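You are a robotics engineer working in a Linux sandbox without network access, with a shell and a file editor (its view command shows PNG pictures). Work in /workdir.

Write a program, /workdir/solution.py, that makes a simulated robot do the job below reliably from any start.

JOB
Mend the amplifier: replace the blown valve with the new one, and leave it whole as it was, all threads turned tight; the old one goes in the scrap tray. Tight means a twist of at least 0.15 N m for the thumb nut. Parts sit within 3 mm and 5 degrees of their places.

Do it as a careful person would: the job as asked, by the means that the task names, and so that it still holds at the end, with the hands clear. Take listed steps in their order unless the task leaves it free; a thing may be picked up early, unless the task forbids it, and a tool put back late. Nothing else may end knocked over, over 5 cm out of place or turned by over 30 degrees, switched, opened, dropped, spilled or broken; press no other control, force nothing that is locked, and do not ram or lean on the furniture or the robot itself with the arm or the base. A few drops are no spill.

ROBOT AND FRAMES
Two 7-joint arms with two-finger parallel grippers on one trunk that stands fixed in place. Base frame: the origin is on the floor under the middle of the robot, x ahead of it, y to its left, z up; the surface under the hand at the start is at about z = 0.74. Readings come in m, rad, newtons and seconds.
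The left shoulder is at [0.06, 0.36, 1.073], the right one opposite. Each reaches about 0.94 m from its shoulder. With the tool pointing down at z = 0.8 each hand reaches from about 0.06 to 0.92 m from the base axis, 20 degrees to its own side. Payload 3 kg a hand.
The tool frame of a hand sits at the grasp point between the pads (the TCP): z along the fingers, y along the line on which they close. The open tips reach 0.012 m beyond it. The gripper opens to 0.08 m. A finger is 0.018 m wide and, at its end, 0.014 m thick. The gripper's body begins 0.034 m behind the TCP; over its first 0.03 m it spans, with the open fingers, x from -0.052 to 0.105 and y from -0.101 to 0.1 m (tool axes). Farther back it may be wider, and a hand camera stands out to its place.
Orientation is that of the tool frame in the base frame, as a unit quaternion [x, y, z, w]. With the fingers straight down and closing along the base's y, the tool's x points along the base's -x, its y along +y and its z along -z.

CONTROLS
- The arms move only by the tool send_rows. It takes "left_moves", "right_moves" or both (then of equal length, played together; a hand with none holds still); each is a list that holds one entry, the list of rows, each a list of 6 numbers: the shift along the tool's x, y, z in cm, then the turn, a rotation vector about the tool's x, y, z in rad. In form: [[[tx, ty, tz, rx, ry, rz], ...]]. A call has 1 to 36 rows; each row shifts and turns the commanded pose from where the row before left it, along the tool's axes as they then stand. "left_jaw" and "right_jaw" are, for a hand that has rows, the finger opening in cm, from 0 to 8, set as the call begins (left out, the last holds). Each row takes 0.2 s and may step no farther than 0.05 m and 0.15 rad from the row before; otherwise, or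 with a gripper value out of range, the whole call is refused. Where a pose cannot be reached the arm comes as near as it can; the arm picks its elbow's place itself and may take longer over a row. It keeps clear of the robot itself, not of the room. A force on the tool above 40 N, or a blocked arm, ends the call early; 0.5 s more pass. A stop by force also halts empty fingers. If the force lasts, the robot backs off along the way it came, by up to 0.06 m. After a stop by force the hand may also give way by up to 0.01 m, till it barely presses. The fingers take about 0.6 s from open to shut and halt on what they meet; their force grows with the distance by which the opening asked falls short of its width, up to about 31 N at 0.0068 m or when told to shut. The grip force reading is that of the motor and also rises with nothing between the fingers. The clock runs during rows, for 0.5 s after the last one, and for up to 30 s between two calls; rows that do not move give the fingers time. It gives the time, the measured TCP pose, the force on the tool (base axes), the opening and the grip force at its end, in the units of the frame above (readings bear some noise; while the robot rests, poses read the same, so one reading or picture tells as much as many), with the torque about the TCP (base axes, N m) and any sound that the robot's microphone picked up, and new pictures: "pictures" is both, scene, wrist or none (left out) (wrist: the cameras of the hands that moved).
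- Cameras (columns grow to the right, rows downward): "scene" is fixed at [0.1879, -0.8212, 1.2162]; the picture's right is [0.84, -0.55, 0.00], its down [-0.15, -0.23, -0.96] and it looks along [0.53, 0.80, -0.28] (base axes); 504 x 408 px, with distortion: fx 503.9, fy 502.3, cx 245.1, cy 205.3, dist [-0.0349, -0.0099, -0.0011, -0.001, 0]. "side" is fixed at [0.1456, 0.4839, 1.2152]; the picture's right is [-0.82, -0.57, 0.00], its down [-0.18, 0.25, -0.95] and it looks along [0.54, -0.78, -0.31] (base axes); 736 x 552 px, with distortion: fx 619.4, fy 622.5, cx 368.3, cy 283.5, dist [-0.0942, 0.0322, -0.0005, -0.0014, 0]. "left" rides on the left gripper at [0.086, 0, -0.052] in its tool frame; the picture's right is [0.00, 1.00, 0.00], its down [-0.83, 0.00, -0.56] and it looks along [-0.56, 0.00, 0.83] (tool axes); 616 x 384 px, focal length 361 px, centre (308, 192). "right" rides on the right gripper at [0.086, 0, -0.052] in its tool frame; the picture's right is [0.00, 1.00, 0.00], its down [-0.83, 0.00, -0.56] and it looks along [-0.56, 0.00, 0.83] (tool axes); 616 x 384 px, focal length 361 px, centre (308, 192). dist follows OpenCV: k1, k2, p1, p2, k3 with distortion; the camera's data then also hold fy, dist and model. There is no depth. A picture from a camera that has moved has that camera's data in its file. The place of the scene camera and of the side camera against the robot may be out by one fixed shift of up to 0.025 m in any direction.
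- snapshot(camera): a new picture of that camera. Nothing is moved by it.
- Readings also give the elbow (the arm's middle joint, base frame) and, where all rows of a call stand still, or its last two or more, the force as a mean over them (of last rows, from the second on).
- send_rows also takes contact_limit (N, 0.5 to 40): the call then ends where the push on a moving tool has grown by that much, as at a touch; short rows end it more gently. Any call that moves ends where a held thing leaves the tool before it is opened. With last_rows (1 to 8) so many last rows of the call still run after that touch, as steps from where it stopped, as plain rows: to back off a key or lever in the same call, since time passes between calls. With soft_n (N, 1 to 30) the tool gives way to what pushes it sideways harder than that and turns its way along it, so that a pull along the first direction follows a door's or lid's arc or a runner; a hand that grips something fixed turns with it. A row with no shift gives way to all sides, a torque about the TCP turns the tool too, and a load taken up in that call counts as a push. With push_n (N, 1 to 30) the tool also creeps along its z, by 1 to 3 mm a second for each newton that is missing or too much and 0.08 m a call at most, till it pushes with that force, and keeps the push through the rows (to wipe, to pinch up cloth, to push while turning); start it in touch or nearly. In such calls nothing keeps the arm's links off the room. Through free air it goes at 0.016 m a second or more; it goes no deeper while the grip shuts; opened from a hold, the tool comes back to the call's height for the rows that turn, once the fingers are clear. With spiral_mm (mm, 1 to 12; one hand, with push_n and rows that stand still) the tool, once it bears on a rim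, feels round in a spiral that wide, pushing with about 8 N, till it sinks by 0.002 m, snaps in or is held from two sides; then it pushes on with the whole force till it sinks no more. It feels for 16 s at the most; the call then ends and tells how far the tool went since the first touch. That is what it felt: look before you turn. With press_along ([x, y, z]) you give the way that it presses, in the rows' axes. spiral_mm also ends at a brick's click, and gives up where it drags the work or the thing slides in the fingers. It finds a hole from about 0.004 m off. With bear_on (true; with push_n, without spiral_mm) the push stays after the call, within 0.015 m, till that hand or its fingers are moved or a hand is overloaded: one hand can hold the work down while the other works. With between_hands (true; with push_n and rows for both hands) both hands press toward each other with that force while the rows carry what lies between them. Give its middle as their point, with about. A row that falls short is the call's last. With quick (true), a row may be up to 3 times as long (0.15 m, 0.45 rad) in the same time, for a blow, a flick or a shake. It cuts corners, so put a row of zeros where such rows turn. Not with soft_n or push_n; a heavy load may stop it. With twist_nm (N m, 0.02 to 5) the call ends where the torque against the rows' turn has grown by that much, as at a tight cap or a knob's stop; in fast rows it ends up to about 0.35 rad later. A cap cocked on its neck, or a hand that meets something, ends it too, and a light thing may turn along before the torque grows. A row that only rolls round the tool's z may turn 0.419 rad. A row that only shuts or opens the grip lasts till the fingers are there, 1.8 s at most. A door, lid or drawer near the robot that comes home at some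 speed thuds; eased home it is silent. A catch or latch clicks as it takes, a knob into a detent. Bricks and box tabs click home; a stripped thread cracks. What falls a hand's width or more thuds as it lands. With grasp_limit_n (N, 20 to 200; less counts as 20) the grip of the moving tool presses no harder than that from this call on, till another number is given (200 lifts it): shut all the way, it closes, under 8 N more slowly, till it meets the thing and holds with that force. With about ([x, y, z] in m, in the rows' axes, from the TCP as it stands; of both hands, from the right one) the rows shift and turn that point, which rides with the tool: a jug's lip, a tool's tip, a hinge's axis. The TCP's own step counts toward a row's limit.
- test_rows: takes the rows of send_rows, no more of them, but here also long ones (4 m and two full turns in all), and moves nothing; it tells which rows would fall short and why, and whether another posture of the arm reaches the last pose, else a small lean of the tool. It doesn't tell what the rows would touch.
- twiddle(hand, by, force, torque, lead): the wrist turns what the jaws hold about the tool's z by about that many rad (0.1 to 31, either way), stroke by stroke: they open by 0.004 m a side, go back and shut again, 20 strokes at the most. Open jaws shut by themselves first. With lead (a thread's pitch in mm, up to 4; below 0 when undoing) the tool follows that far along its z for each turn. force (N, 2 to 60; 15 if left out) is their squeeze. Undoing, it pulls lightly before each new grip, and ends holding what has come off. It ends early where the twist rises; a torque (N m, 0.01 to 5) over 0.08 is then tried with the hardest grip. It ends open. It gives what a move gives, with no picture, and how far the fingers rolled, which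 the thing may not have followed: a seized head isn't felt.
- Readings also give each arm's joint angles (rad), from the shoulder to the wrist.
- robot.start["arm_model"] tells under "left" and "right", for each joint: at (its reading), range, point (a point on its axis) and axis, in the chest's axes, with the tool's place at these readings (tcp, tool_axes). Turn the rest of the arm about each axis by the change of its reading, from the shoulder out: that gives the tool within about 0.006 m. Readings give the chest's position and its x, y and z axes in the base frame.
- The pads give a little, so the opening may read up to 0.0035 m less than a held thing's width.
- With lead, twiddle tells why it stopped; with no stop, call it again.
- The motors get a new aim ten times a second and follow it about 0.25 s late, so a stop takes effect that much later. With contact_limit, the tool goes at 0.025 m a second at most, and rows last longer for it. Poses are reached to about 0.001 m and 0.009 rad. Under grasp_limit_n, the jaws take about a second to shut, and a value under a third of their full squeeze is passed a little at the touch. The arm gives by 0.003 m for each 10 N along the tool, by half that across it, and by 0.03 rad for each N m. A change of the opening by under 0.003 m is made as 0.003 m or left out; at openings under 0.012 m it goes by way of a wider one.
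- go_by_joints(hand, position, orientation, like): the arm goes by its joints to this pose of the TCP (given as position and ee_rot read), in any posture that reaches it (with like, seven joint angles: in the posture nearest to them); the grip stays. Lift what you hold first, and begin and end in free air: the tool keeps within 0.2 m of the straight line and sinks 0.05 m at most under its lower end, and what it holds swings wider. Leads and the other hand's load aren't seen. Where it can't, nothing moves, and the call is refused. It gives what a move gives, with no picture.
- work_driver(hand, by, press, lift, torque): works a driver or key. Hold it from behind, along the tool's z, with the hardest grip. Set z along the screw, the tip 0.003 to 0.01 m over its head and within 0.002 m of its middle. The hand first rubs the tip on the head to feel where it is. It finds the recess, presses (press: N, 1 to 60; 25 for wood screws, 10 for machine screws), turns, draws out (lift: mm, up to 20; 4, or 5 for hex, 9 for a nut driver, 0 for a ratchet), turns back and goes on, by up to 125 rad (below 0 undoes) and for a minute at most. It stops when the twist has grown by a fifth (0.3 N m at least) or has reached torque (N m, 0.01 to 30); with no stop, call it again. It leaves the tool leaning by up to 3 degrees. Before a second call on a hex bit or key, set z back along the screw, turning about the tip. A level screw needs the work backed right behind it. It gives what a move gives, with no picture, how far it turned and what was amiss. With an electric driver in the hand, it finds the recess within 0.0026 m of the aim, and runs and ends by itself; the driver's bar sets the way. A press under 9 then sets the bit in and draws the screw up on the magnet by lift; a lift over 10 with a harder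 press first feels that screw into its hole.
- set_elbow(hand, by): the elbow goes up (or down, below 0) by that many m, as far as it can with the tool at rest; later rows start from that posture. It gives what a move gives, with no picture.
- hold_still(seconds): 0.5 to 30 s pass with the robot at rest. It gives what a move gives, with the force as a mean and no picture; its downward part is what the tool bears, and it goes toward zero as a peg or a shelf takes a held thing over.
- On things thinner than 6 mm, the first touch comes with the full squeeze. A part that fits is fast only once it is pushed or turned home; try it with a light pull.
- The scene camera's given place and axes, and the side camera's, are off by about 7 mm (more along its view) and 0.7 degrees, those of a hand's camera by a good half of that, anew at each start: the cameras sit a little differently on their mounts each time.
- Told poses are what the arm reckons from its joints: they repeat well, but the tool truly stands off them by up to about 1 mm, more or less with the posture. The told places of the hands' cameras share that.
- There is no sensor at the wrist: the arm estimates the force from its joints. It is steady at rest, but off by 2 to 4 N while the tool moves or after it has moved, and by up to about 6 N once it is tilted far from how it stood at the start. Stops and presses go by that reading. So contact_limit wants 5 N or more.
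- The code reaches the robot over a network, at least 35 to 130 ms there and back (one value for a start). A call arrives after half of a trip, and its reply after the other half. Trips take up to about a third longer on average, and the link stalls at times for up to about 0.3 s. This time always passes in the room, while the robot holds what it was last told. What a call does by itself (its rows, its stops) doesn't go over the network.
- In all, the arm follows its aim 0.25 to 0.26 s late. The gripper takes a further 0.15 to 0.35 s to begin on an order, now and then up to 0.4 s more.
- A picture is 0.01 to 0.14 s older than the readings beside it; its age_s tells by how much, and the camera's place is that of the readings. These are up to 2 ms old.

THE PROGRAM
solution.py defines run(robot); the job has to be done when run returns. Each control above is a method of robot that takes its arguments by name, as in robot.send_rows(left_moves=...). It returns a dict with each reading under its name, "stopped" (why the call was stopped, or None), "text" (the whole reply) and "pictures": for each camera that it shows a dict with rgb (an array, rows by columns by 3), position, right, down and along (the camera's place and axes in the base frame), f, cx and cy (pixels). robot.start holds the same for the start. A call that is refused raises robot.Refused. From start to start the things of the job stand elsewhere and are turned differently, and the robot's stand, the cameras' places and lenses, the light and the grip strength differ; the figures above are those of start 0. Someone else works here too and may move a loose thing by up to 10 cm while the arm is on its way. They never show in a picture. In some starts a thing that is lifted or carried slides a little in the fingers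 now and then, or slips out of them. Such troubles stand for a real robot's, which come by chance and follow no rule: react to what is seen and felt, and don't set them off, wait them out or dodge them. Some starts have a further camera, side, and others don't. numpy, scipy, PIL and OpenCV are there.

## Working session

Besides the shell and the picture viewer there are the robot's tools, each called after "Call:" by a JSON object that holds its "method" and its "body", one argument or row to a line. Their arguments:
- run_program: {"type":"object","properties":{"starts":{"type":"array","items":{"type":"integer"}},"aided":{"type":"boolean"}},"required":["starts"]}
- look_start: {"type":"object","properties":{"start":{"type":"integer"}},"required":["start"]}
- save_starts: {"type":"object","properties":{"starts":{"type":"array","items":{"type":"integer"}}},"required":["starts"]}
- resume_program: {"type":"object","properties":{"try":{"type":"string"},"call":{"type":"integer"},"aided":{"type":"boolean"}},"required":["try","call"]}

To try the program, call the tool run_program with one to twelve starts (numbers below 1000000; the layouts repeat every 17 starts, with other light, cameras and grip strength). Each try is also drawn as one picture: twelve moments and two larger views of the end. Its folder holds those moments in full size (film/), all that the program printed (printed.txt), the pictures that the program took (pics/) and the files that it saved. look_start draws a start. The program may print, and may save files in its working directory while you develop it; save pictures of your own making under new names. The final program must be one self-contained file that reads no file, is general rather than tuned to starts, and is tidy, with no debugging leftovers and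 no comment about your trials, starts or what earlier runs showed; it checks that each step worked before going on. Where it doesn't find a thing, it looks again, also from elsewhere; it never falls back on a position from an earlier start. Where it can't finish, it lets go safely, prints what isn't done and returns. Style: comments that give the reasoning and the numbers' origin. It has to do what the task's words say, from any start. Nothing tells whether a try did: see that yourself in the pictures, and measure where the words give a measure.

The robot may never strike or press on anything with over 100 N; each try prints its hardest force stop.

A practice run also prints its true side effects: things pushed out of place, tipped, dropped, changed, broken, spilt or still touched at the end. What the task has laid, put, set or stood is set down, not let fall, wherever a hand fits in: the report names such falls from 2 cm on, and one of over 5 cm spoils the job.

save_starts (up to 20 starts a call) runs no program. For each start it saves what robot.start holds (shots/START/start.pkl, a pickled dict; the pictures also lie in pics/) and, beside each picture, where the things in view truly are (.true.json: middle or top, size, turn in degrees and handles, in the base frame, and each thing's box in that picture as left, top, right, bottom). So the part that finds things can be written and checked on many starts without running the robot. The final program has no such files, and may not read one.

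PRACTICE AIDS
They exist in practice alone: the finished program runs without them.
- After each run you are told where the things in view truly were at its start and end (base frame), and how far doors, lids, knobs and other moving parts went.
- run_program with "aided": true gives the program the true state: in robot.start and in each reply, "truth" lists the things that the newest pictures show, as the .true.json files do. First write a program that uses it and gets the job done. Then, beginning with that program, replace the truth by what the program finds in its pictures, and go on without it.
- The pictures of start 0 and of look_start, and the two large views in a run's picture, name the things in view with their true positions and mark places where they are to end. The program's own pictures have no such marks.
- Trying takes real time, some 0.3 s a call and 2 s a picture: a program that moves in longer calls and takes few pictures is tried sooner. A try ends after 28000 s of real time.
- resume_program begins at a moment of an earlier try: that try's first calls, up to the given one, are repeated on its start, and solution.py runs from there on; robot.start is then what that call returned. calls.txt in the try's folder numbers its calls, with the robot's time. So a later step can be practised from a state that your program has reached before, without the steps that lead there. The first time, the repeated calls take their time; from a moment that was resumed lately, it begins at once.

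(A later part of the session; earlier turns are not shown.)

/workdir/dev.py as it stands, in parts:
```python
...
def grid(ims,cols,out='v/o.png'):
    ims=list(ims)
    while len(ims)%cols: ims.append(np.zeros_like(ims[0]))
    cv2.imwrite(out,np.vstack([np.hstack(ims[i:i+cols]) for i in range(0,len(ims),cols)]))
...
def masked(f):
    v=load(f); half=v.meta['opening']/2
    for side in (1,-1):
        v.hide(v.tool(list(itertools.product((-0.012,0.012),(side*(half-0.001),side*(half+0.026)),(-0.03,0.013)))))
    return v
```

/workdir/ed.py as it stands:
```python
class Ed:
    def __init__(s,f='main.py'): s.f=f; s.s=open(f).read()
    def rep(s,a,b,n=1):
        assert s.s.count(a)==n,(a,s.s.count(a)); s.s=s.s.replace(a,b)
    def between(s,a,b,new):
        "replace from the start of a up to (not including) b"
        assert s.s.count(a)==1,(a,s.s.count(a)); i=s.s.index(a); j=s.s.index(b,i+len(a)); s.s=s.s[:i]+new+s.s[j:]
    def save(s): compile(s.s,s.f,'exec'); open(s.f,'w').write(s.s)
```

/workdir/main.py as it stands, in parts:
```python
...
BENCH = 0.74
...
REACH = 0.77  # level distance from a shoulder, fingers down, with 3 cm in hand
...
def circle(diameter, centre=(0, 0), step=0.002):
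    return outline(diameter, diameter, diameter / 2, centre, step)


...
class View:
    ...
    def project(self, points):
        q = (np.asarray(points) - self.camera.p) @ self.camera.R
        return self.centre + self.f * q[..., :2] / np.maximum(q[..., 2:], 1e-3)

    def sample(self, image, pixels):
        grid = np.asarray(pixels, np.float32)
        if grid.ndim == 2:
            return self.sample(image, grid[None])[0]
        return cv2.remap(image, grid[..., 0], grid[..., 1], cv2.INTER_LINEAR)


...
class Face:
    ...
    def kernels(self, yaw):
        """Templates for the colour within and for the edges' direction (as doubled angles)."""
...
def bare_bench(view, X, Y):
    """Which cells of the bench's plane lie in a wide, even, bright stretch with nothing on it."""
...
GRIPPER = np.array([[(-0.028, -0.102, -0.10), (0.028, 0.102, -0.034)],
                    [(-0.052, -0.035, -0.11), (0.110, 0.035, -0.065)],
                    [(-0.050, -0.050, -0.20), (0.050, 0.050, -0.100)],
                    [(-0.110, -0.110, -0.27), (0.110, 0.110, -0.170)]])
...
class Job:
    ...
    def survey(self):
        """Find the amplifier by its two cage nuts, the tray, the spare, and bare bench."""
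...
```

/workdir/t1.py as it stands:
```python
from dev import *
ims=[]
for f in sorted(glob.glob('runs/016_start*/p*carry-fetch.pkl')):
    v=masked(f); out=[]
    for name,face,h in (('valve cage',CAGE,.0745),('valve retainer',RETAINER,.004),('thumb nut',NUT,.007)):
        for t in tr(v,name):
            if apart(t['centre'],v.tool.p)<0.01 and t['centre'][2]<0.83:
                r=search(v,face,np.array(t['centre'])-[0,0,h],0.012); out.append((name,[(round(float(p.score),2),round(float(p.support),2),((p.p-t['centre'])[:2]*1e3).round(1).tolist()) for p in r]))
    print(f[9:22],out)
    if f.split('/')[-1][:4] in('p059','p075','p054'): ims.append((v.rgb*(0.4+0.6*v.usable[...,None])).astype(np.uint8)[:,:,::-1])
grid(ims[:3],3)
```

View /workdir/v/o.png

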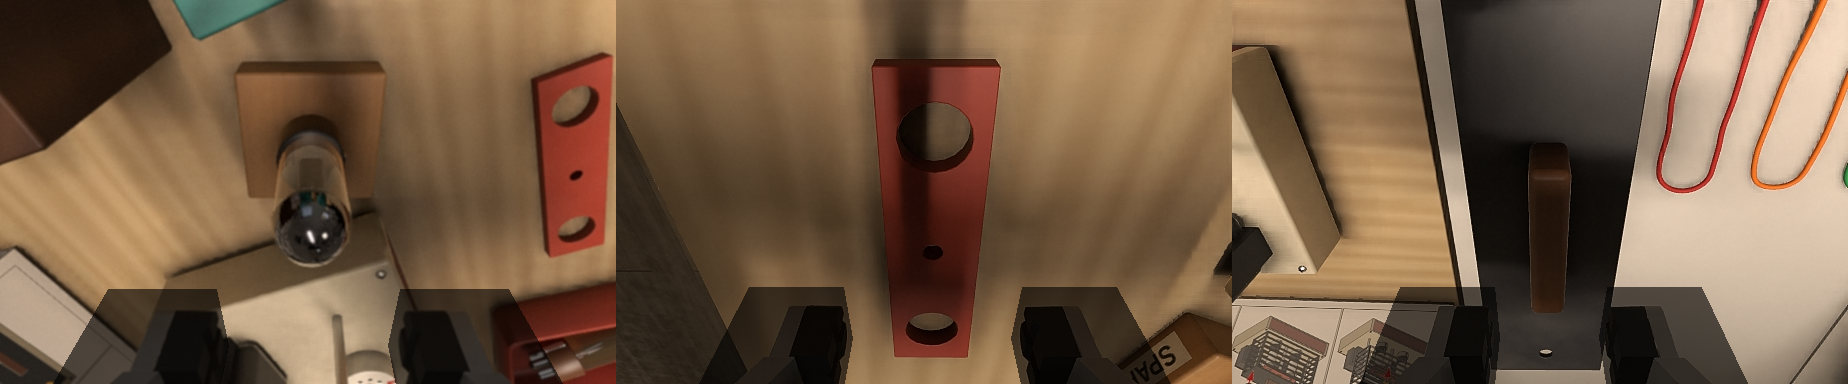

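```bash
cd /workdir && python3 - <<'E'
from ed import Ed
e=Ed()
e.rep('''        colour, cos, sin = (cv2.filter2D(m, -1, k, borderType=cv2.BORDER_CONSTANT)
                            for m, k in zip(maps, face.kernels(yaw)))
        score = colour * (cos + sin)
''','''        kernels = face.kernels(yaw)
        colour, cos, sin, shown = (cv2.filter2D(m, -1, k, borderType=cv2.BORDER_CONSTANT)
                                   for m, k in zip((*maps, seen), (*kernels, kernels[0])))
        score = colour * (cos + sin) / np.maximum(shown, 0.65) ** 2  # a third may be out of sight
''')
e.save()
E
python3 t1.py | grep cage; cat > solution.py <<'E'
import sys
sys.path.insert(0,'/workdir')
from wrap import run
E
cat > rep.sh <<'E'
#!/bin/bash
# rep.sh RUN : troubles of each start
for d in $(ls -d runs/$1_start* | sort -V); do echo "== ${d#runs/} $(grep -c '^#' $d/log.txt) calls"; grep -E "^    (TROUBLE|SLID|FALLEN|NOTE)|none;|REACH|passed its limit|crack|Error|heard: (thud|[^sp])" $d/log.txt | sed -E 's/ (yaw=|q7=|el=|Tz=|g=)[^ ]*//g; s/; the commanded.*//; s/ \(the readings.*//' | cut -c1-${2:-210} | head -${3:-14}; done
E
chmod +x rep.sh
```

```text
start10/p072_ [('valve cage', [(0.48, 0.95, [0.1, 0.4])])]
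start10/p074_ [('valve cage', [(0.48, 0.93, [-0.2, 0.4])])]
start10/p076_ [('valve cage', [(0.48, 0.93, [0.0, 0.6])])]
start10/p078_ [('valve cage', [(0.49, 0.9, [0.3, 0.6])])]
start10/p080_ [('valve cage', [(0.49, 0.88, [-0.3, 0.5])])]
start5/p075_l [('valve cage', [(0.5, 1.0, [1.3, 0.0])])]
start5/p077_l [('valve cage', [(0.5, 1.0, [1.5, -0.3])])]
start5/p079_l [('valve cage', [(0.49, 1.0, [1.3, 0.0])])]
start5/p081_l [('valve cage', [(0.49, 1.0, [1.3, -0.0])])]
start5/p083_l [('valve cage', [(0.49, 1.0, [1.5, -0.2])])]
```

Call:
{"method": "run_program", "body": {
  "starts": [0,2,10],
  "aided": true
}}

```text
start 0: the program ran to its end; ended at 454 s after 305 calls; force stops 0; side effects: none; picture: runs/019_start0/film.png
truly, at the start (base frame, m): valve retainer middle [0.706, -0.195, 0.884], turned -90.0 degrees; valve cage middle [0.706, -0.195, 0.864], turned -90.0 degrees; valve middle [0.706, -0.15, 0.837], turned -90.0 degrees; valve middle [0.554, -0.271, 0.794], turned -101.0 degrees; thumb nut middle [0.706, -0.195, 0.895], turned -90.0 degrees; thumb nut middle [0.706, -0.094, 0.922], turned -90.0 degrees; thumb nut middle [0.706, -0.296, 0.922], turned -90.0 degrees; blown valve middle [0.706, -0.24, 0.837], turned -90.0 degrees; scrap top [0.565, -0.108, 0.744], turned -78.0 degrees; valve holder middle [0.554, -0.271, 0.751], turned -101.0 degrees; diffuser block middle [0.591, -0.483, 0.781], turned -96.0 degrees; diffuser block middle [0.515, -0.485, 0.757], turned -90.0 degrees; scrap tray middle [0.565, -0.108, 0.757], turned -78.0 degrees; diffuser block middle [0.667, -0.483, 0.781], turned -91.0 degrees; diffuser block middle [0.515, -0.56, 0.757], turned -84.0 degrees; diffuser block middle [0.588, -0.56, 0.769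], turned -87.0 degrees
truly, at the end (base frame, m): valve retainer middle [0.706, -0.195, 0.884], turned -90.0 degrees; valve cage middle [0.626, 0.113, 0.814], turned 0.0 degrees; valve middle [0.706, -0.15, 0.837], turned -90.0 degrees; valve middle [0.554, -0.271, 0.794], turned -101.0 degrees; thumb nut middle [0.339, 0.255, 0.747], turned 81.0 degrees; thumb nut middle [0.35, 0.32, 0.747], turned 73.0 degrees; thumb nut middle [0.405, 0.264, 0.747], turned -171.0 degrees; blown valve middle [0.706, -0.24, 0.837], turned -90.0 degrees; scrap top [0.565, -0.108, 0.744], turned -78.0 degrees
Stopped: there is no room for the gripper at the retainer. Not done: lift off the retainer; tell which valve is blown; lay the blown valve in the tray; fit the new valve; put the retainer back; do up the retainer's nut; put the cage back; do up the right cage nut; do up the left cage nut.

start 2: the program ran to its end; ended at 509 s after 344 calls; force stops 0; side effects: none; picture: runs/019_start2/film.png
truly, at the start (base frame, m): valve retainer middle [0.706, 0.055, 0.884], turned -90.0 degrees; valve cage middle [0.706, 0.055, 0.864], turned -90.0 degrees; valve middle [0.706, 0.1, 0.837], turned -90.0 degrees; valve middle [0.577, -0.085, 0.794], turned -67.0 degrees; thumb nut middle [0.706, 0.055, 0.895], turned -90.0 degrees; thumb nut middle [0.706, 0.156, 0.922], turned -90.0 degrees; thumb nut middle [0.706, -0.046, 0.922], turned -90.0 degrees; blown valve middle [0.706, 0.01, 0.837], turned -90.0 degrees; scrap top [0.563, 0.09, 0.744], turned -117.0 degrees; diffuser block middle [0.591, -0.233, 0.781], turned -96.0 degrees; diffuser block middle [0.667, -0.233, 0.781], turned -91.0 degrees; valve holder middle [0.577, -0.085, 0.751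], turned -67.0 degrees; diffuser block middle [0.515, -0.235, 0.757], turned -90.0 degrees; diffuser block middle [0.743, -0.23, 0.793], turned -95.0 degrees; diffuser block middle [0.588, -0.31, 0.769], turned -87.0 degrees; diffuser block middle [0.515, -0.31, 0.757], turned -84.0 degrees
truly, at the end (base frame, m): valve retainer middle [0.706, 0.055, 0.884], turned -90.0 degrees; valve cage middle [0.705, 0.36, 0.814], turned 180.0 degrees; valve middle [0.706, 0.1, 0.837], turned -90.0 degrees; valve middle [0.577, -0.085, 0.794], turned -67.0 degrees; thumb nut middle [0.706, 0.055, 0.901], turned 173.0 degrees; thumb nut middle [0.409, 0.519, 0.747], turned 43.0 degrees; thumb nut middle [0.493, 0.515, 0.747], turned 73.0 degrees; blown valve middle [0.706, 0.01, 0.837], turned -90.0 degrees; scrap top [0.563, 0.09, 0.744], turned -117.0 degrees
Stopped: there is no room for the gripper at the retainer's nut. Not done: undo the retainer's nut; lift off the retainer; tell which valve is blown; lay the blown valve in the tray; fit the new valve; put the retainer back; do up the retainer's nut; put the cage back; do up the right cage nut; do up the left cage nut.

start 10: the program ran to its end; ended at 552 s after 392 calls; force stops 1, the hardest at 40 N; side effects: none; picture: runs/019_start10/film.png
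truly, at the start (base frame, m): valve retainer middle [0.656, 0.005, 0.884], turned -90.0 degrees; valve cage middle [0.656, 0.005, 0.864], turned -90.0 degrees; valve middle [0.656, 0.05, 0.837], turned -90.0 degrees; valve middle [0.534, -0.173, 0.794], turned -89.0 degrees; thumb nut middle [0.656, 0.005, 0.895], turned -90.0 degrees; thumb nut middle [0.656, 0.106, 0.922], turned -90.0 degrees; thumb nut middle [0.656, -0.096, 0.922], turned -90.0 degrees; blown valve middle [0.656, -0.04, 0.837], turned -90.0 degrees; scrap top [0.502, -0.033, 0.744], turned -168.0 degrees; diffuser block middle [0.541, -0.283, 0.781], turned -96.0 degrees; diffuser block middle [0.617, -0.283, 0.781], turned -91.0 degrees; diffuser block middle [0.538, -0.36, 0.769], turned -87.0 degrees; diffuser block middle [0.693, -0.28, 0.793], turned -95.0 degrees; diffuser block middle [0.465, -0.285, 0.757], turned -90.0 degrees; diffuser block middle [0.465, -0.36, 0.757], turned -84.0 degrees; valve holder middle [0.534, -0.173, 0.751], turned -89.0 degrees
truly, at the end (base frame, m): valve retainer middle [0.656, 0.005, 0.884], turned -90.0 degrees; valve cage middle [0.674, 0.305, 0.814], turned -180.0 degrees; valve middle [0.656, 0.05, 0.837], turned -90.0 degrees; valve middle [0.534, -0.173, 0.794], turned -89.0 degrees; thumb nut middle [0.379, 0.466, 0.747], turned 56.0 degrees; thumb nut middle [0.766, 0.487, 0.747], turned 15.0 degrees; thumb nut middle [0.465, 0.461, 0.747], turned 120.0 degrees; blown valve middle [0.656, -0.04, 0.837], turned -90.0 degrees; scrap top [0.502, -0.033, 0.744], turned -168.0 degrees; diffuser block middle [0.465, -0.51, 0.757], turned -85.0 degrees
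Stopped: there is no room for the gripper at the retainer. Not done: lift off the retainer; tell which valve is blown; lay the blown valve in the tray; fit the new valve; put the retainer back; do up the retainer's nut; put the cage back; do up the right cage nut; do up the left cage nut.
```

```bash
cd /workdir && ./rep.sh 019
```

```text
== 019_start0 265 calls
    TROUBLE there is no room for the gripper at the retainer
== 019_start2 292 calls
    SLID retainer's nut #326 undo_nut>carry>set_down>travel>move z=0.974 d=[1.8, 0.4, 65.7] tilt -0->-0 o=0.0
    TROUBLE the retainer's nut slipped out of the fingers
    FALLEN retainer's nut at [0.7063, 0.0549, 0.9013] yaw 0.0 tilt 0.0 ERR [0.3, -0.1, 0.3] yaw 97.0 truetilt 0
    TROUBLE there is no room for the gripper at the retainer's nut
== 019_start10 328 calls
#163 t=208 l undo_nut>carry>set_down>travel>move  p=[0.4799, 0.4135, 0.974] F=[0.7, -1.5, 1.0] o=0.0 heard: thud | stopped in row 13 (left hand): the held thing left the tool
    SLID right cage nut #163 undo_nut>carry>set_down>travel>move z=0.974 d=[-44.6, -48.0, 219.7] tilt -0->-1 o=0.0
    TROUBLE the right cage nut slipped out of the fingers
    FALLEN right cage nut at [0.5036, 0.3507, 0.747] yaw -87.1 tilt 0.0 ERR [0.6, 0.7, 0.0] yaw 92.9 truetilt 0
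    SLID left cage nut #273 undo_nut>carry>set_down>travel>move z=0.975 d=[0.3, 0.3, 3.1] tilt -0->1 o=0.0231
#381 t=541 l undo_nut>carry>set_down>lower contact_limit=6 p=[0.3794, 0.466, 0.7543] F=[0.9, 0.1, 0.5] o=0.024 stopped in row 10 (left hand): the force on the tool passed its limit at 40 N
    TROUBLE there is no room for the gripper at the retainer
```

```bash
cd /workdir && python3 - <<'E'
from ed import Ed
e=Ed()
e.rep('''    fingers = [(-0.01, -opening / 2 - 0.016, -0.034), (0.01, opening / 2 + 0.016, 0.012)]
''','''    fingers = np.array([[(-0.01, y - 0.008, -0.034), (0.01, y + 0.008, 0.012)]
                        for y in (-opening / 2 - 0.008, opening / 2 + 0.008)])
''')
e.rep("[*GRIPPER, np.array(fingers)]","[*GRIPPER, *fingers]")
e.save()
E
grep -B3 -A2 "passed its limit" runs/019_start10/log.txt | cut -c1-250
```

```text
#379 t=537 PIC p044_left_set_down-check_hold.pkl
    CHECK retainer's nut at [0.3795, 0.4655, 0.7783] yaw -117.3 tilt 0.4 ERR [0.5, -0.5, 0.3] yaw 95.7 truetilt 0 sup0 0.82 slid [-0.0, -0.4, -0.1] [0.2, 0.3, -0.0]
#380 t=538 l undo_nut>carry>set_down>move  p=[0.3795, 0.4648, 0.7688] yaw=-0.522 q7=-0.01 el=1.35 F=[0.1, -1.5, 0.2] Tz=0.07 o=0.024 g=44.7 
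#381 t=541 l undo_nut>carry>set_down>lower contact_limit=6 p=[0.3794, 0.466, 0.7543] yaw=-0.522 q7=0.17 el=1.32 F=[0.9, 0.1, 0.5] Tz=0.01 o=0.024 g=44.5 stopped in row 10 (left hand): the force on the tool passed its limit at 40 N (the readings are f
#382 t=542 l undo_nut>carry>set_down>release>let_go>grip jaw=4.4 p=[0.3793, 0.466, 0.7542] yaw=-0.520 q7=0.17 el=1.32 F=[0.8, 0.1, 0.9] Tz=0.0 o=0.0439 g=0.0 
#384 t=544 l undo_nut>carry>set_down>release>move  p=[0.3793, 0.4656, 0.7993] yaw=-0.522 q7=-0.13 el=1.36 F=[0.7, -0.9, -0.4] Tz=-0.03 o=0.0439 g=0.1 
```

Call:
{"method": "run_program", "body": {
  "starts": [0,1,2,3,4,6,7,10],
  "aided": true
}}

```text
start 0: the program ran to its end; ended at 1223 s after 828 calls; force stops 0; side effects: none; picture: runs/020_start0/film.png
truly, at the start (base frame, m): valve retainer middle [0.706, -0.195, 0.884], turned -90.0 degrees; valve cage middle [0.706, -0.195, 0.864], turned -90.0 degrees; valve middle [0.706, -0.15, 0.837], turned -90.0 degrees; valve middle [0.554, -0.271, 0.794], turned -101.0 degrees; thumb nut middle [0.706, -0.195, 0.895], turned -90.0 degrees; thumb nut middle [0.706, -0.094, 0.922], turned -90.0 degrees; thumb nut middle [0.706, -0.296, 0.922], turned -90.0 degrees; blown valve middle [0.706, -0.24, 0.837], turned -90.0 degrees; scrap top [0.565, -0.108, 0.744], turned -78.0 degrees; valve holder middle [0.554, -0.271, 0.751], turned -101.0 degrees; diffuser block middle [0.591, -0.483, 0.781], turned -96.0 degrees; diffuser block middle [0.515, -0.485, 0.757], turned -90.0 degrees; scrap tray middle [0.565, -0.108, 0.757], turned -78.0 degrees; diffuser block middle [0.667, -0.483, 0.781], turned -91.0 degrees; diffuser block middle [0.515, -0.56, 0.757], turned -84.0 degrees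; diffuser block middle [0.588, -0.56, 0.769], turned -87.0 degrees
truly, at the end (base frame, m): valve retainer middle [0.705, -0.195, 0.884], turned -90.0 degrees; valve cage middle [0.705, -0.194, 0.864], turned -90.0 degrees; valve middle [0.705, -0.15, 0.837], turned -90.0 degrees; valve middle [0.705, -0.24, 0.837], turned -90.0 degrees; thumb nut middle [0.705, -0.195, 0.895], turned 3.0 degrees; thumb nut middle [0.705, -0.094, 0.922], turned 62.0 degrees; thumb nut middle [0.705, -0.296, 0.922], turned 96.0 degrees; blown valve middle [0.563, -0.107, 0.76], turned 104.0 degrees; scrap top [0.565, -0.108, 0.744], turned -78.0 degrees
The new valve is in, the old one in the tray, and the amplifier is closed and tight.

start 1: the program ran to its end; ended at 102 s after 101 calls; force stops 0; side effects: none; picture: runs/020_start1/film.png
truly, at the start (base frame, m): valve retainer middle [0.656, 0.005, 0.884], turned -90.0 degrees; valve cage middle [0.656, 0.005, 0.864], turned -90.0 degrees; valve middle [0.656, 0.05, 0.837], turned -90.0 degrees; valve middle [0.544, -0.095, 0.794], turned -90.0 degrees; thumb nut middle [0.656, 0.005, 0.895], turned -90.0 degrees; thumb nut middle [0.656, 0.106, 0.922], turned -90.0 degrees; thumb nut middle [0.656, -0.096, 0.922], turned -90.0 degrees; blown valve middle [0.656, -0.04, 0.837], turned -90.0 degrees; scrap top [0.511, 0.093, 0.744], turned -105.0 degrees; diffuser block middle [0.693, -0.28, 0.793], turned -95.0 degrees; diffuser block middle [0.617, -0.283, 0.781], turned -91.0 degrees; diffuser block middle [0.541, -0.283, 0.781], turned -96.0 degrees; diffuser block middle [0.769, -0.28, 0.793], turned -92.0 degrees; red plug middle [0.554, 0.406, 0.746], turned 90.0 degrees; diffuser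 block middle [0.538, -0.36, 0.769], turned -87.0 degrees
truly, at the end (base frame, m): valve retainer middle [0.656, 0.005, 0.884], turned -90.0 degrees; valve cage middle [0.656, 0.005, 0.864], turned -90.0 degrees; valve middle [0.656, 0.05, 0.837], turned -90.0 degrees; valve middle [0.544, -0.095, 0.794], turned -90.0 degrees; thumb nut middle [0.656, 0.005, 0.895], turned -90.0 degrees; thumb nut middle [0.656, 0.106, 0.922], turned -90.0 degrees; thumb nut middle [0.656, -0.096, 0.922], turned -90.0 degrees; blown valve middle [0.656, -0.04, 0.837], turned -90.0 degrees; scrap top [0.511, 0.093, 0.744], turned -105.0 degrees; diffuser block middle [0.465, -0.51, 0.757], turned -85.0 degrees
Stopped: the right camera's pictures of the nuts do not agree. Not done: find the parts; undo the right cage nut; undo the left cage nut; lift off the cage; undo the retainer's nut; lift off the retainer; tell which valve is blown; lay the blown valve in the tray; fit the new valve; put the retainer back; do up the retainer's nut; put the cage back; do up the right cage nut; do up the left cage nut.

start 2: the program ran to its end; ended at 1261 s after 826 calls; force stops 1, the hardest at 40 N; side effects: none; picture: runs/020_start2/film.png
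truly, at the start (base frame, m): valve retainer middle [0.706, 0.055, 0.884], turned -90.0 degrees; valve cage middle [0.706, 0.055, 0.864], turned -90.0 degrees; valve middle [0.706, 0.1, 0.837], turned -90.0 degrees; valve middle [0.577, -0.085, 0.794], turned -67.0 degrees; thumb nut middle [0.706, 0.055, 0.895], turned -90.0 degrees; thumb nut middle [0.706, 0.156, 0.922], turned -90.0 degrees; thumb nut middle [0.706, -0.046, 0.922], turned -90.0 degrees; blown valve middle [0.706, 0.01, 0.837], turned -90.0 degrees; scrap top [0.563, 0.09, 0.744], turned -117.0 degrees; diffuser block middle [0.591, -0.233, 0.781], turned -96.0 degrees; diffuser block middle [0.667, -0.233, 0.781], turned -91.0 degrees; valve holder middle [0.577, -0.085, 0.751], turned -67.0 degrees; diffuser block middle [0.515, -0.235, 0.757], turned -90.0 degrees; diffuser block middle [0.743, -0.23, 0.793], turned -95.0 degrees; diffuser block middle [0.588, -0.31, 0.769], turned -87.0 degrees; diffuser block middle [0.515, -0.31, 0.757], turned -84.0 degrees
truly, at the end (base frame, m): valve retainer middle [0.705, 0.055, 0.884], turned -90.0 degrees; valve cage middle [0.705, 0.055, 0.864], turned -89.0 degrees; valve middle [0.706, 0.1, 0.837], turned -90.0 degrees; valve middle [0.705, 0.01, 0.837], turned -91.0 degrees; thumb nut middle [0.705, 0.055, 0.895], turned -23.0 degrees; thumb nut middle [0.706, 0.156, 0.922], turned 37.0 degrees; thumb nut middle [0.705, -0.046, 0.922], turned 54.0 degrees; blown valve middle [0.561, 0.09, 0.76], turned 76.0 degrees; scrap top [0.563, 0.09, 0.744], turned -117.0 degrees
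The new valve is in, the old one in the tray, and the amplifier is closed and tight.

start 3: the program ran to its end; ended at 68 s after 61 calls; force stops 0; side effects: none; picture: runs/020_start3/film.png
truly, at the start (base frame, m): valve retainer middle [0.756, -0.145, 0.884], turned -90.0 degrees; valve cage middle [0.756, -0.145, 0.864], turned -90.0 degrees; valve middle [0.756, -0.1, 0.837], turned -90.0 degrees; valve middle [0.611, -0.35, 0.794], turned -82.0 degrees; thumb nut middle [0.756, -0.145, 0.895], turned -90.0 degrees; thumb nut middle [0.756, -0.044, 0.922], turned -90.0 degrees; thumb nut middle [0.756, -0.246, 0.922], turned -90.0 degrees; blown valve middle [0.756, -0.19, 0.837], turned -90.0 degrees; scrap top [0.621, -0.216, 0.744], turned -20.0 degrees; red plug middle [0.654, 0.256, 0.746], turned 90.0 degrees; red plug middle [0.654, 0.294, 0.746], turned 90.0 degrees; diffuser block middle [0.641, -0.433, 0.781], turned -96.0 degrees; valve holder middle [0.611, -0.35, 0.751], turned -82.0 degrees; red patch lead middle [0.753, 0.275, 0.743]; diffuser block middle [0.565, -0.435, 0.757], turned -90.0 degrees; orange plug middle [0.654, 0.328, 0.746], turned 90.0 degrees
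truly, at the end (base frame, m): valve retainer middle [0.756, -0.145, 0.884], turned -90.0 degrees; valve cage middle [0.756, -0.145, 0.864], turned -90.0 degrees; valve middle [0.756, -0.1, 0.837], turned -90.0 degrees; valve middle [0.611, -0.35, 0.794], turned -82.0 degrees; thumb nut middle [0.756, -0.145, 0.895], turned -90.0 degrees; thumb nut middle [0.756, -0.044, 0.922], turned -90.0 degrees; thumb nut middle [0.756, -0.246, 0.922], turned -90.0 degrees; blown valve middle [0.756, -0.19, 0.837], turned -90.0 degrees; scrap top [0.621, -0.216, 0.744], turned -20.0 degrees
Stopped: there is no room for the right cage nut. Not done: find the parts; undo the right cage nut; undo the left cage nut; lift off the cage; undo the retainer's nut; lift off the retainer; tell which valve is blown; lay the blown valve in the tray; fit the new valve; put the retainer back; do up the retainer's nut; put the cage back; do up the right cage nut; do up the left cage nut.

start 4: the program ran to its end; ended at 546 s after 369 calls; force stops 0; side effects: wj valve blown is still touched; picture: runs/020_start4/film.png
truly, at the start (base frame, m): valve retainer middle [0.706, -0.195, 0.884], turned -90.0 degrees; valve cage middle [0.706, -0.195, 0.864], turned -90.0 degrees; valve middle [0.706, -0.15, 0.837], turned -90.0 degrees; valve middle [0.589, -0.272, 0.794], turned -118.0 degrees; thumb nut middle [0.706, -0.195, 0.895], turned -90.0 degrees; thumb nut middle [0.706, -0.094, 0.922], turned -90.0 degrees; thumb nut middle [0.706, -0.296, 0.922], turned -90.0 degrees; blown valve middle [0.706, -0.24, 0.837], turned -90.0 degrees; scrap top [0.57, -0.048, 0.744], turned -100.0 degrees; diffuser block middle [0.591, -0.483, 0.781], turned -96.0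 degrees
truly, at the end (base frame, m): valve retainer middle [0.355, 0.139, 0.744], turned -90.0 degrees; valve cage middle [0.625, 0.113, 0.814], turned 180.0 degrees; valve middle [0.706, -0.15, 0.837], turned -90.0 degrees; valve middle [0.589, -0.272, 0.794], turned -118.0 degrees; thumb nut middle [0.334, 0.324, 0.747], turned 79.0 degrees; thumb nut middle [0.349, 0.269, 0.747], turned 75.0 degrees; thumb nut middle [0.425, 0.274, 0.747], turned -166.0 degrees; blown valve middle [0.577, -0.046, 0.782], turned 82.0 degrees; scrap top [0.57, -0.048, 0.744], turned -101.0 degrees; scrap tray middle [0.57, -0.048, 0.757], turned -101.0 degrees; valve holder middle [0.589, -0.272, 0.751], turned -118.0 degrees; valve amplifier middle [0.743, -0.195, 0.832], turned -90.0 degrees; red plug middle [0.604, 0.206, 0.746], turned 90.0 degrees; red plug middle [0.604, 0.244, 0.746], turned 90.0 degrees; red patch lead middle [0.703, 0.225, 0.743]; orange plug middle [0.604, 0.278, 0.746], turned 90.0 degrees
Stopped: the blown valve does not get down to the tray's floor. Not done: lay the blown valve in the tray; fit the new valve; put the retainer back; do up the retainer's nut; put the cage back; do up the right cage nut; do up the left cage nut.

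start 6: the program ran to its end; ended at 1289 s after 855 calls; force stops 0; side effects: none; picture: runs/020_start6/film.png
truly, at the start (base frame, m): valve retainer middle [0.656, 0.005, 0.884], turned -90.0 degrees; valve cage middle [0.656, 0.005, 0.864], turned -90.0 degrees; valve middle [0.656, 0.05, 0.837], turned -90.0 degrees; valve middle [0.514, -0.093, 0.794], turned -69.0 degrees; thumb nut middle [0.656, 0.005, 0.895], turned -90.0 degrees; thumb nut middle [0.656, 0.106, 0.922], turned -90.0 degrees; thumb nut middle [0.656, -0.096, 0.922], turned -90.0 degrees; blown valve middle [0.656, -0.04, 0.837], turned -90.0 degrees; scrap top [0.498, 0.108, 0.744], turned -94.0 degrees; diffuser block middle [0.541, -0.283, 0.781], turned -96.0 degrees; diffuser block middle [0.617, -0.283, 0.781], turned -91.0 degrees; diffuser block middle [0.693, -0.28, 0.793], turned -95.0 degrees; valve holder middle [0.514, -0.093, 0.751], turned -69.0 degrees; diffuser block middle [0.465, -0.285, 0.757], turned -90.0 degrees; diffuser block middle [0.538, -0.36, 0.769], turned -87.0 degrees
truly, at the end (base frame, m): valve retainer middle [0.655, 0.006, 0.884], turned -90.0 degrees; valve cage middle [0.656, 0.004, 0.864], turned -90.0 degrees; valve middle [0.656, 0.05, 0.837], turned -90.0 degrees; valve middle [0.656, -0.04, 0.837], turned -89.0 degrees; thumb nut middle [0.656, 0.005, 0.895], turned -42.0 degrees; thumb nut middle [0.656, 0.106, 0.922], turned 32.0 degrees; thumb nut middle [0.656, -0.096, 0.922], turned 49.0 degrees; blown valve middle [0.494, 0.106, 0.76], turned 103.0 degrees; scrap top [0.498, 0.108, 0.744], turned -94.0 degrees; diffuser block middle [0.465, -0.51, 0.757], turned -85.0 degrees
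The new valve is in, the old one in the tray, and the amplifier is closed and tight.

start 7: the program ran to its end; ended at 67 s after 60 calls; force stops 0; side effects: none; picture: runs/020_start7/film.png
truly, at the start (base frame, m): valve retainer middle [0.656, -0.145, 0.884], turned -90.0 degrees; valve cage middle [0.656, -0.145, 0.864], turned -90.0 degrees; valve middle [0.656, -0.1, 0.837], turned -90.0 degrees; valve middle [0.511, -0.285, 0.794], turned -80.0 degrees; thumb nut middle [0.656, -0.145, 0.895], turned -90.0 degrees; thumb nut middle [0.656, -0.044, 0.922], turned -90.0 degrees; thumb nut middle [0.656, -0.246, 0.922], turned -90.0 degrees; blown valve middle [0.656, -0.19, 0.837], turned -90.0 degrees; scrap top [0.516, 0.008, 0.744], turned -97.0 degrees; diffuser block middle [0.541, -0.433, 0.781], turned -96.0 degrees; diffuser block middle [0.465, -0.435, 0.757], turned -90.0 degrees; scrap tray middle [0.516, 0.008, 0.757], turned -97.0 degrees; red patch lead middle [0.653, 0.275, 0.743]; diffuser block middle [0.617, -0.433, 0.781], turned -91.0 degrees; valve holder middle [0.511, -0.285, 0.751], turned -80.0 degrees; valve amplifier middle [0.693, -0.145, 0.832], turned -90.0 degrees
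truly, at the end (base frame, m): valve retainer middle [0.656, -0.145, 0.884], turned -90.0 degrees; valve cage middle [0.656, -0.145, 0.864], turned -90.0 degrees; valve middle [0.656, -0.1, 0.837], turned -90.0 degrees; valve middle [0.511, -0.285, 0.794], turned -80.0 degrees; thumb nut middle [0.656, -0.145, 0.895], turned -90.0 degrees; thumb nut middle [0.656, -0.044, 0.922], turned -90.0 degrees; thumb nut middle [0.656, -0.246, 0.922], turned -90.0 degrees; blown valve middle [0.656, -0.19, 0.837], turned -90.0 degrees; scrap top [0.516, 0.008, 0.744], turned -97.0 degrees; diffuser block middle [0.465, -0.66, 0.757], turned -85.0 degrees; diffuser block middle [0.465, -0.51, 0.757], turned -84.0 degrees
Stopped: there is no room for the retainer's nut. Not done: find the parts; undo the right cage nut; undo the left cage nut; lift off the cage; undo the retainer's nut; lift off the retainer; tell which valve is blown; lay the blown valve in the tray; fit the new valve; put the retainer back; do up the retainer's nut; put the cage back; do up the right cage nut; do up the left cage nut.

start 10: the program ran to its end; ended at 597 s after 418 calls; force stops 0; side effects: wj valve blown is still touched; picture: runs/020_start10/film.png
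truly, at the start (base frame, m): valve retainer middle [0.656, 0.005, 0.884], turned -90.0 degrees; valve cage middle [0.656, 0.005, 0.864], turned -90.0 degrees; valve middle [0.656, 0.05, 0.837], turned -90.0 degrees; valve middle [0.534, -0.173, 0.794], turned -89.0 degrees; thumb nut middle [0.656, 0.005, 0.895], turned -90.0 degrees; thumb nut middle [0.656, 0.106, 0.922], turned -90.0 degrees; thumb nut middle [0.656, -0.096, 0.922], turned -90.0 degrees; blown valve middle [0.656, -0.04, 0.837], turned -90.0 degrees; scrap top [0.502, -0.033, 0.744], turned -168.0 degrees; diffuser block middle [0.541, -0.283, 0.781], turned -96.0 degrees; diffuser block middle [0.617, -0.283, 0.781], turned -91.0 degrees; diffuser block middle [0.538, -0.36, 0.769], turned -87.0 degrees; diffuser block middle [0.693, -0.28, 0.793], turned -95.0 degrees; diffuser block middle [0.465, -0.285, 0.757], turned -90.0 degrees; diffuser block middle [0.465, -0.36, 0.757], turned -84.0 degrees; valve holder middle [0.534, -0.173, 0.751], turned -89.0 degrees
truly, at the end (base frame, m): valve retainer middle [0.41, 0.336, 0.744], turned -90.0 degrees; valve cage middle [0.68, 0.305, 0.814], turned 180.0 degrees; valve middle [0.656, 0.05, 0.837], turned -90.0 degrees; valve middle [0.534, -0.173, 0.794], turned -89.0 degrees; thumb nut middle [0.386, 0.465, 0.747], turned 46.0 degrees; thumb nut middle [0.766, 0.488, 0.747], turned 15.0 degrees; thumb nut middle [0.467, 0.46, 0.747], turned 75.0 degrees; blown valve middle [0.51, -0.036, 0.782], turned 27.0 degrees; scrap top [0.501, -0.032, 0.744], turned -168.0 degrees; scrap tray middle [0.501, -0.032, 0.757], turned -168.0 degrees; valve holder middle [0.534, -0.173, 0.751], turned -89.0 degrees; valve amplifier middle [0.693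, 0.005, 0.832], turned -90.0 degrees; diffuser block middle [0.541, -0.283, 0.781], turned -96.0 degrees; diffuser block middle [0.465, -0.285, 0.757], turned -90.0 degrees; diffuser block middle [0.617, -0.283, 0.781], turned -91.0 degrees; diffuser block middle [0.693, -0.28, 0.793], turned -95.0 degrees
Stopped: the blown valve does not get down to the tray's floor. Not done: lay the blown valve in the tray; fit the new valve; put the retainer back; do up the retainer's nut; put the cage back; do up the right cage nut; do up the left cage nut.
```

```bash
cd /workdir && ./rep.sh 020 190 10
```

```text
== 020_start0 717 calls
    SLID retainer #448 >lay_on_seat>bring_over_seat>travel>move z=0.973 d=[-1.2, 0.2, 5.6] tilt -0->-1 o=0.0334
    SLID retainer's nut #492 do_up_nut>carry>screw_on>lower z=0.908 d=[-2.0, 0.3, 0.9] tilt -0->6 o=0.0238
    SLID right cage nut #625 rry>screw_on>bring_over_seat>travel>move z=0.855 d=[-0.9, -1.4, 100.2] tilt -0->-0 o=0.0
    TROUBLE the right cage nut slipped out of the fingers
    FALLEN right cage nut at [0.4158, 0.2703, 0.747] yaw -0.0 tilt 0.0 ERR [-0.2, 0.3, 0.0] yaw 159.0 truetilt 0
== 020_start1 67 calls
    TROUBLE the right camera's pictures of the nuts do not agree
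== 020_start2 711 calls
#234 t=342 l undo_nut>carry>set_down>lower contact_limit=6 p=[0.4096, 0.5191, 0.7546] F=[0.9, -0.7, 0.7] o=0.0237 stopped in row 10 (left hand): the force on the tool passed its limit at 40 
#394 REACH scrap_old>carry>lay_in_tray>in_reach left hand would fall short: row 10, 11 (row 10: joint 5 at its end (1 is at the shoulder); short by 0.018 m and 0.0 rad; no clear posture reac
#396 REACH scrap_old>carry>lay_in_tray>in_reach left hand would fall short: row 7, 8, 9, 10, 11 (row 7: joint 6, 7 at its end (1 is at the shoulder); short by 0.012 m and 0.105 rad; another 
    SLID left cage nut #739 rry>screw_on>bring_over_seat>travel>move z=0.972 d=[-0.7, 0.3, 3.4] tilt 1->1 o=0.0237
== 020_start3 41 calls
    TROUBLE there is no room for the right cage nut
== 020_start4 316 calls
    SLID cage #215 lift_off>carry>set_down>travel>lower z=0.909 d=[-1.7, -1.4, -0.8] tilt -0->-0 o=0.0139
#357 REACH scrap_old>carry>lay_in_tray>in_reach right hand would fall short: row 11 (row 11: joint 2, 5 at its end (1 is at the shoulder); short by 0.032 m and 0.017 rad; no clear posture re
    TROUBLE the blown valve does not get down to the tray's floor
== 020_start6 732 calls
#410 REACH scrap_old>carry>lay_in_tray>in_reach right hand would fall short: row 7, 8, 9, 10, 11 (row 7: joint 6 at its end (1 is at the shoulder); short by 0.01 m and 0.087 rad; no clear po
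#412 REACH scrap_old>carry>lay_in_tray>in_reach right hand would fall short: row 8, 9, 10, 11 (row 8: joint 6 at its end (1 is at the shoulder); short by 0.004 m and 0.0 rad; another posture
    SLID retainer's nut #558 do_up_nut>carry>screw_on>lower z=0.909 d=[-0.0, -0.4, 0.3] tilt -0->4 o=0.0235
== 020_start7 40 calls
    TROUBLE there is no room for the retainer's nut
== 020_start10 350 calls
    SLID left cage nut #240 undo_nut>carry>set_down>travel>move z=0.973 d=[0.3, 0.0, 2.3] tilt 0->-0 o=0.0235
    TROUBLE the blown valve does not get down to the tray's floor
```

```bash
cd /workdir && grep -h "torque=" runs/020_start{0,2,6}/log.txt | sed -E 's/ (yaw=|q7=|el=|F=\[[^]]*\])[^ ]*//g; s/do_up_nut>carry>//' | cut -c1-330 | head -4; grep -c "torque=" runs/020_start{0,2,6}/log.txt; for s in 4 10; do grep -B5 "TROUBLE the blown" runs/020_start$s/log.txt | sed 's/scrap_old>carry>//' | cut -c1-220; done; grep -E "CAL|PIC" runs/020_start1/log.txt | tail -n 14 | cut -c1-120 | tr '\n' ' '
```

```text
#550 t=788 r screw_on by=2 force=15 torque=0.2 lead=1.0 p=[0.7058, -0.1946, 0.9015] Tz=0.18 o=0.0381 g=0.1 fingers rolled: 2.007 | strokes: 2
#559 t=811 r screw_on by=2 force=15 torque=0.2 lead=1.0 p=[0.7056, -0.1945, 0.9022] Tz=0.12 o=0.0378 g=0.0 fingers rolled: 2.007 | strokes: 2
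#568 t=837 r screw_on by=2 force=15 torque=0.2 lead=1.0 p=[0.7057, -0.1944, 0.9016] Tz=-0.04 o=0.0381 g=0.1 fingers rolled: 0.524 | strokes: 2 | stopped: the twist at the wrist rose to the torque asked for
#726 t=1060 r screw_on by=2 force=15 torque=0.2 lead=1.0 p=[0.7061, -0.295, 0.9286] Tz=-0.04 o=0.0389 g=0.1 fingers rolled: 0.035 | strokes: 2 | stopped: the twist at the wrist rose to the torque asked for
runs/020_start0/log.txt:5
runs/020_start2/log.txt:4
runs/020_start6/log.txt:4
#362 t=538 r lay_in_tray>lower contact_limit=8 p=[0.5534, -0.0542, 0.8018] yaw=-2.791 q7=-0.43 el=1.30 F=[-1.2, -1.5, 0.0] Tz=0.23 o=0.0272 g=35.7 
#363 t=540 r lay_in_tray>lower contact_limit=6 p=[0.5536, -0.054, 0.795] yaw=-2.791 q7=-0.43 el=1.29 F=[-1.5, -0.3, 1.3] Tz=0.08 o=0.0272 g=36.4 stopped in row 6 (right hand): touch
#364 t=541 r lay_in_tray>lower  p=[0.5534, -0.0544, 0.7963] yaw=-2.790 q7=-0.43 el=1.29 F=[-1.6, -0.6, -0.7] Tz=0.01 o=0.0272 g=35.7 
#365 t=542 r lay_in_tray>lower contact_limit=6 p=[0.5535, -0.0541, 0.7949] yaw=-2.789 q7=-0.43 el=1.29 F=[-0.3, -1.2, 0.9] Tz=0.08 o=0.0272 g=36.3 stopped in row 4 (right hand): touch
#366 t=543 r lay_in_tray>lower  p=[0.5533, -0.0544, 0.7959] yaw=-2.789 q7=-0.43 el=1.29 F=[0.0, -0.4, 0.3] Tz=0.04 o=0.0272 g=35.9 
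    TROUBLE the blown valve does not get down to the tray's floor
#411 t=589 r lay_in_tray>lower contact_limit=8 p=[0.4889, -0.0213, 0.8009] yaw=2.534 q7=-0.65 el=1.27 F=[-2.2, -0.1, 0.7] Tz=0.24 o=0.027 g=44.4 
#412 t=591 r lay_in_tray>lower contact_limit=6 p=[0.4894, -0.0205, 0.7947] yaw=2.535 q7=-0.66 el=1.26 F=[-1.7, -0.2, 2.2] Tz=0.26 o=0.027 g=45.0 stopped in row 7 (right hand): touch
#413 t=592 r lay_in_tray>lower  p=[0.489, -0.0211, 0.7958] yaw=2.537 q7=-0.65 el=1.26 F=[-2.3, 0.5, -0.8] Tz=0.24 o=0.027 g=44.9 
#414 t=594 r lay_in_tray>lower contact_limit=6 p=[0.4889, -0.0206, 0.7942] yaw=2.538 q7=-0.66 el=1.26 F=[-2.6, 0.1, 1.6] Tz=0.29 o=0.027 g=45.3 stopped in row 4 (right hand): touch
#415 t=594 r lay_in_tray>lower  p=[0.4891, -0.0215, 0.7958] yaw=2.539 q7=-0.65 el=1.26 F=[-3.2, 0.2, -0.4] Tz=0.23 o=0.027 g=45.4 
    TROUBLE the blown valve does not get down to the tray's floor
    CAL left [-2.8, -2.0, -4.7, 2.7, 3.7, 0.7] [0.6562, 0.0048, 0.74] 0.05 [[0.656, 0.005, 0.864]] #62 t=71 PIC p016_right_calibrate-sight.pkl #65 t=73 PIC p017_right_calibrate-sight.pkl #68 t=75 PIC p018_right_calibrate-sight.pkl #71 t=77 PIC p019_right_calibrate-sight.pkl #74 t=78 PIC p020_right_calibrate-sight.pkl #77 t=80 PIC p021_right_calibrate-sight.pkl #80 t=82 PIC p022_right_calibrate-sight.pkl #83 t=83 PIC p023_right_calibrate-sight.pkl #86 t=87 PIC p024_right_calibrate-sight.pkl #89 t=89 PIC p025_right_calibrate-sight.pkl #92 t=91 PIC p026_right_calibrate-sight.pkl #95 t=92 PIC p027_right_calibrate-sight.pkl #101 t=102 PIC p028_scene_.pkl 
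```

```bash
cd /workdir && cat > t2.py <<'E'
from dev import *
import sys
X,Y=np.meshgrid(np.arange(0.2,0.9,0.005),np.arange(-0.7,0.7,0.005),indexing="ij")
ims=[]
for s in (3,7,0):
    bare=np.zeros(X.shape,bool); top=np.zeros(X.shape+(3,),np.float32); n=np.zeros(X.shape)
    for f in sorted(glob.glob(f'runs/020_start{s}/p*survey.pkl')):
        v=masked(f); bare|=bare_bench(v,X,Y); px=v.project(np.stack([X,Y,0*X+BENCH],-1)); u=v.sample(v.usable,px)>0.99
        top[u]+=v.sample(v.rgb,px)[u]; n+=u
    top/=np.maximum(n,1)[...,None]; im=top.astype(np.uint8)[::-1,::-1,::-1]; im=cv2.resize(im,None,fx=3,fy=3)
    b=cv2.resize(bare[::-1,::-1].astype(np.uint8),None,fx=3,fy=3,interpolation=0)
    cv2.drawContours(im,cv2.findContours(b,cv2.RETR_LIST,cv2.CHAIN_APPROX_NONE)[0],-1,(0,255,0),1)
    for sy in (1,-1): cv2.circle(im,(int((0.7-0.36*sy)*600),int((0.9-0.06)*600)),int(0.74*600),(255,0,0),1)
    ims.append(im)
grid(ims,2)
E
python3 t2.py
```

```text
(no output)
```

View /workdir/v/o.png

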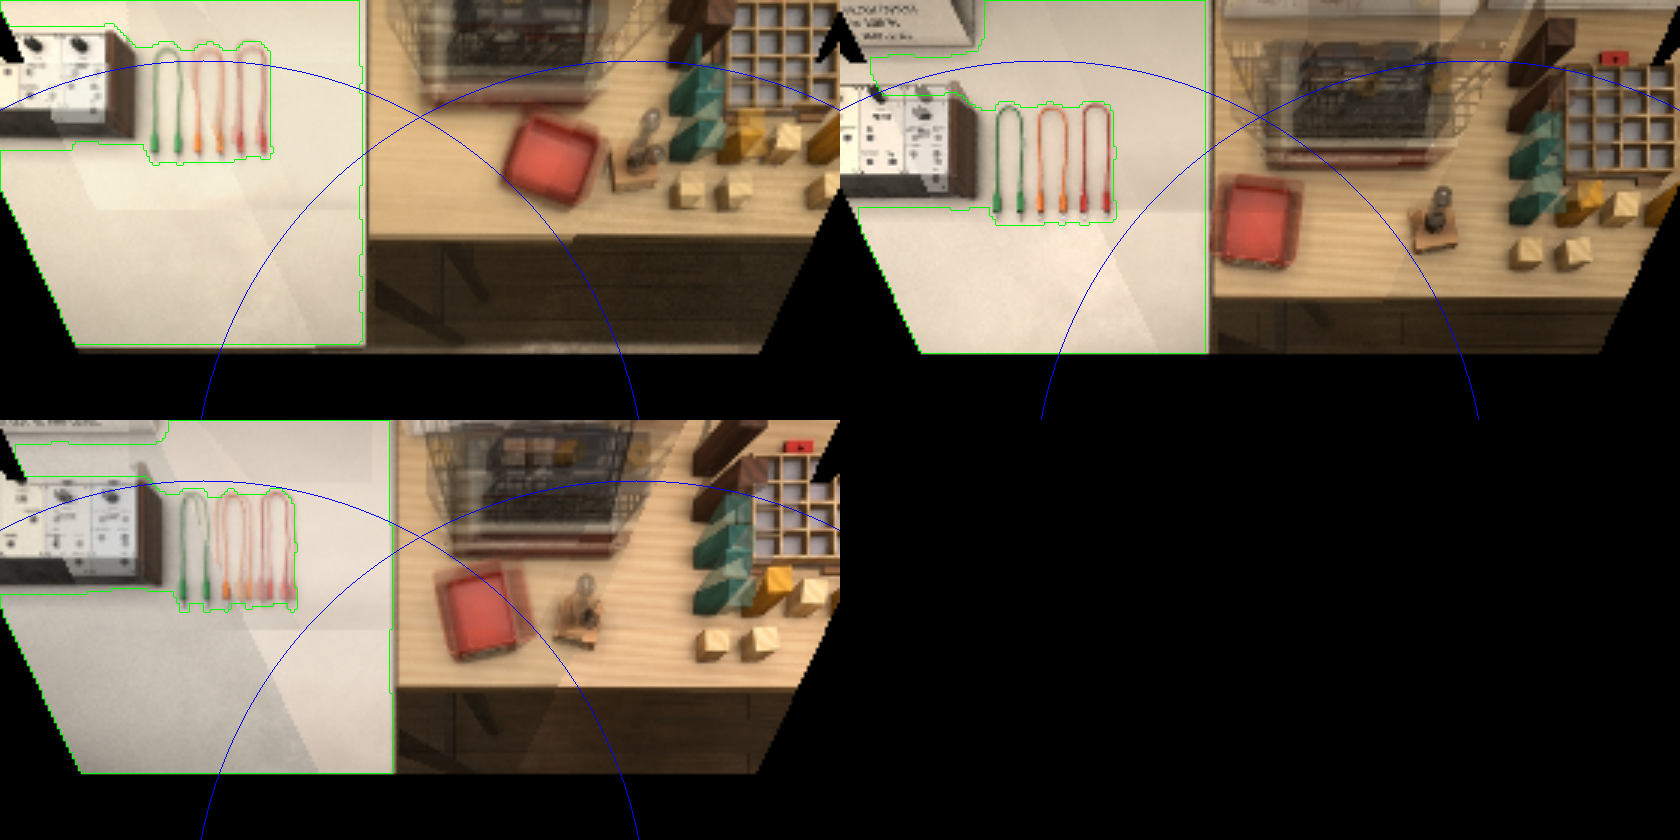

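```bash
cd /workdir && ls runs/020_start4/film | tr '\n' ' '; python3 - <<'E'
import cv2,glob,numpy as np
ims=[]
for s in (4,10):
    fs=sorted(glob.glob(f'/workdir/runs/020_start{s}/film/*'))
    fs=[f for f in fs if 'end' in f] or fs[-2:]
    for f in fs[:2]:
        im=cv2.imread(f); ims.append(cv2.resize(im,(720,int(720*im.shape[0]/im.shape[1]))))
h=min(i.shape[0] for i in ims); ims=[i[:h] for i in ims]
cv2.imwrite('/workdir/v/o.png',np.vstack([np.hstack(ims[:2]),np.hstack(ims[2:4])]))
E
for s in 0 2 6; do grep "lay_in_tray>lower" runs/020_start$s/log.txt | tail -n 1 | cut -c1-200; done
```

```text
00_0s.png 01_24s.png 02_53s.png 03_79s.png 04_103s.png 05_132s.png 06_176s.png 07_226s.png 08_284s.png 09_357s.png 10_472s.png 11_546s.png #369 t=534 r scrap_old>carry>lay_in_tray>lower contact_limit=6 p=[0.5498, -0.1098, 0.7886] yaw=-2.934 q7=-0.53 el=1.29 F=[-1.6, -1.9, 0.5] Tz=0.4 o=0.0273 g=30.8 stopped in row 10 (right hand): touch
#403 t=590 l scrap_old>carry>lay_in_tray>lower contact_limit=6 p=[0.5448, 0.094, 0.7884] yaw=2.939 q7=-0.10 el=1.31 F=[-0.5, -1.4, -1.2] Tz=0.2 o=0.0274 g=30.6 stopped in row 12 (left hand): touch
#418 t=609 r scrap_old>carry>lay_in_tray>lower contact_limit=6 p=[0.4789, 0.1048, 0.7896] yaw=-2.940 q7=-1.65 el=1.10 F=[-0.3, 1.2, 2.5] Tz=0.16 o=0.0272 g=39.6 stopped in row 10 (right hand): touch
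```

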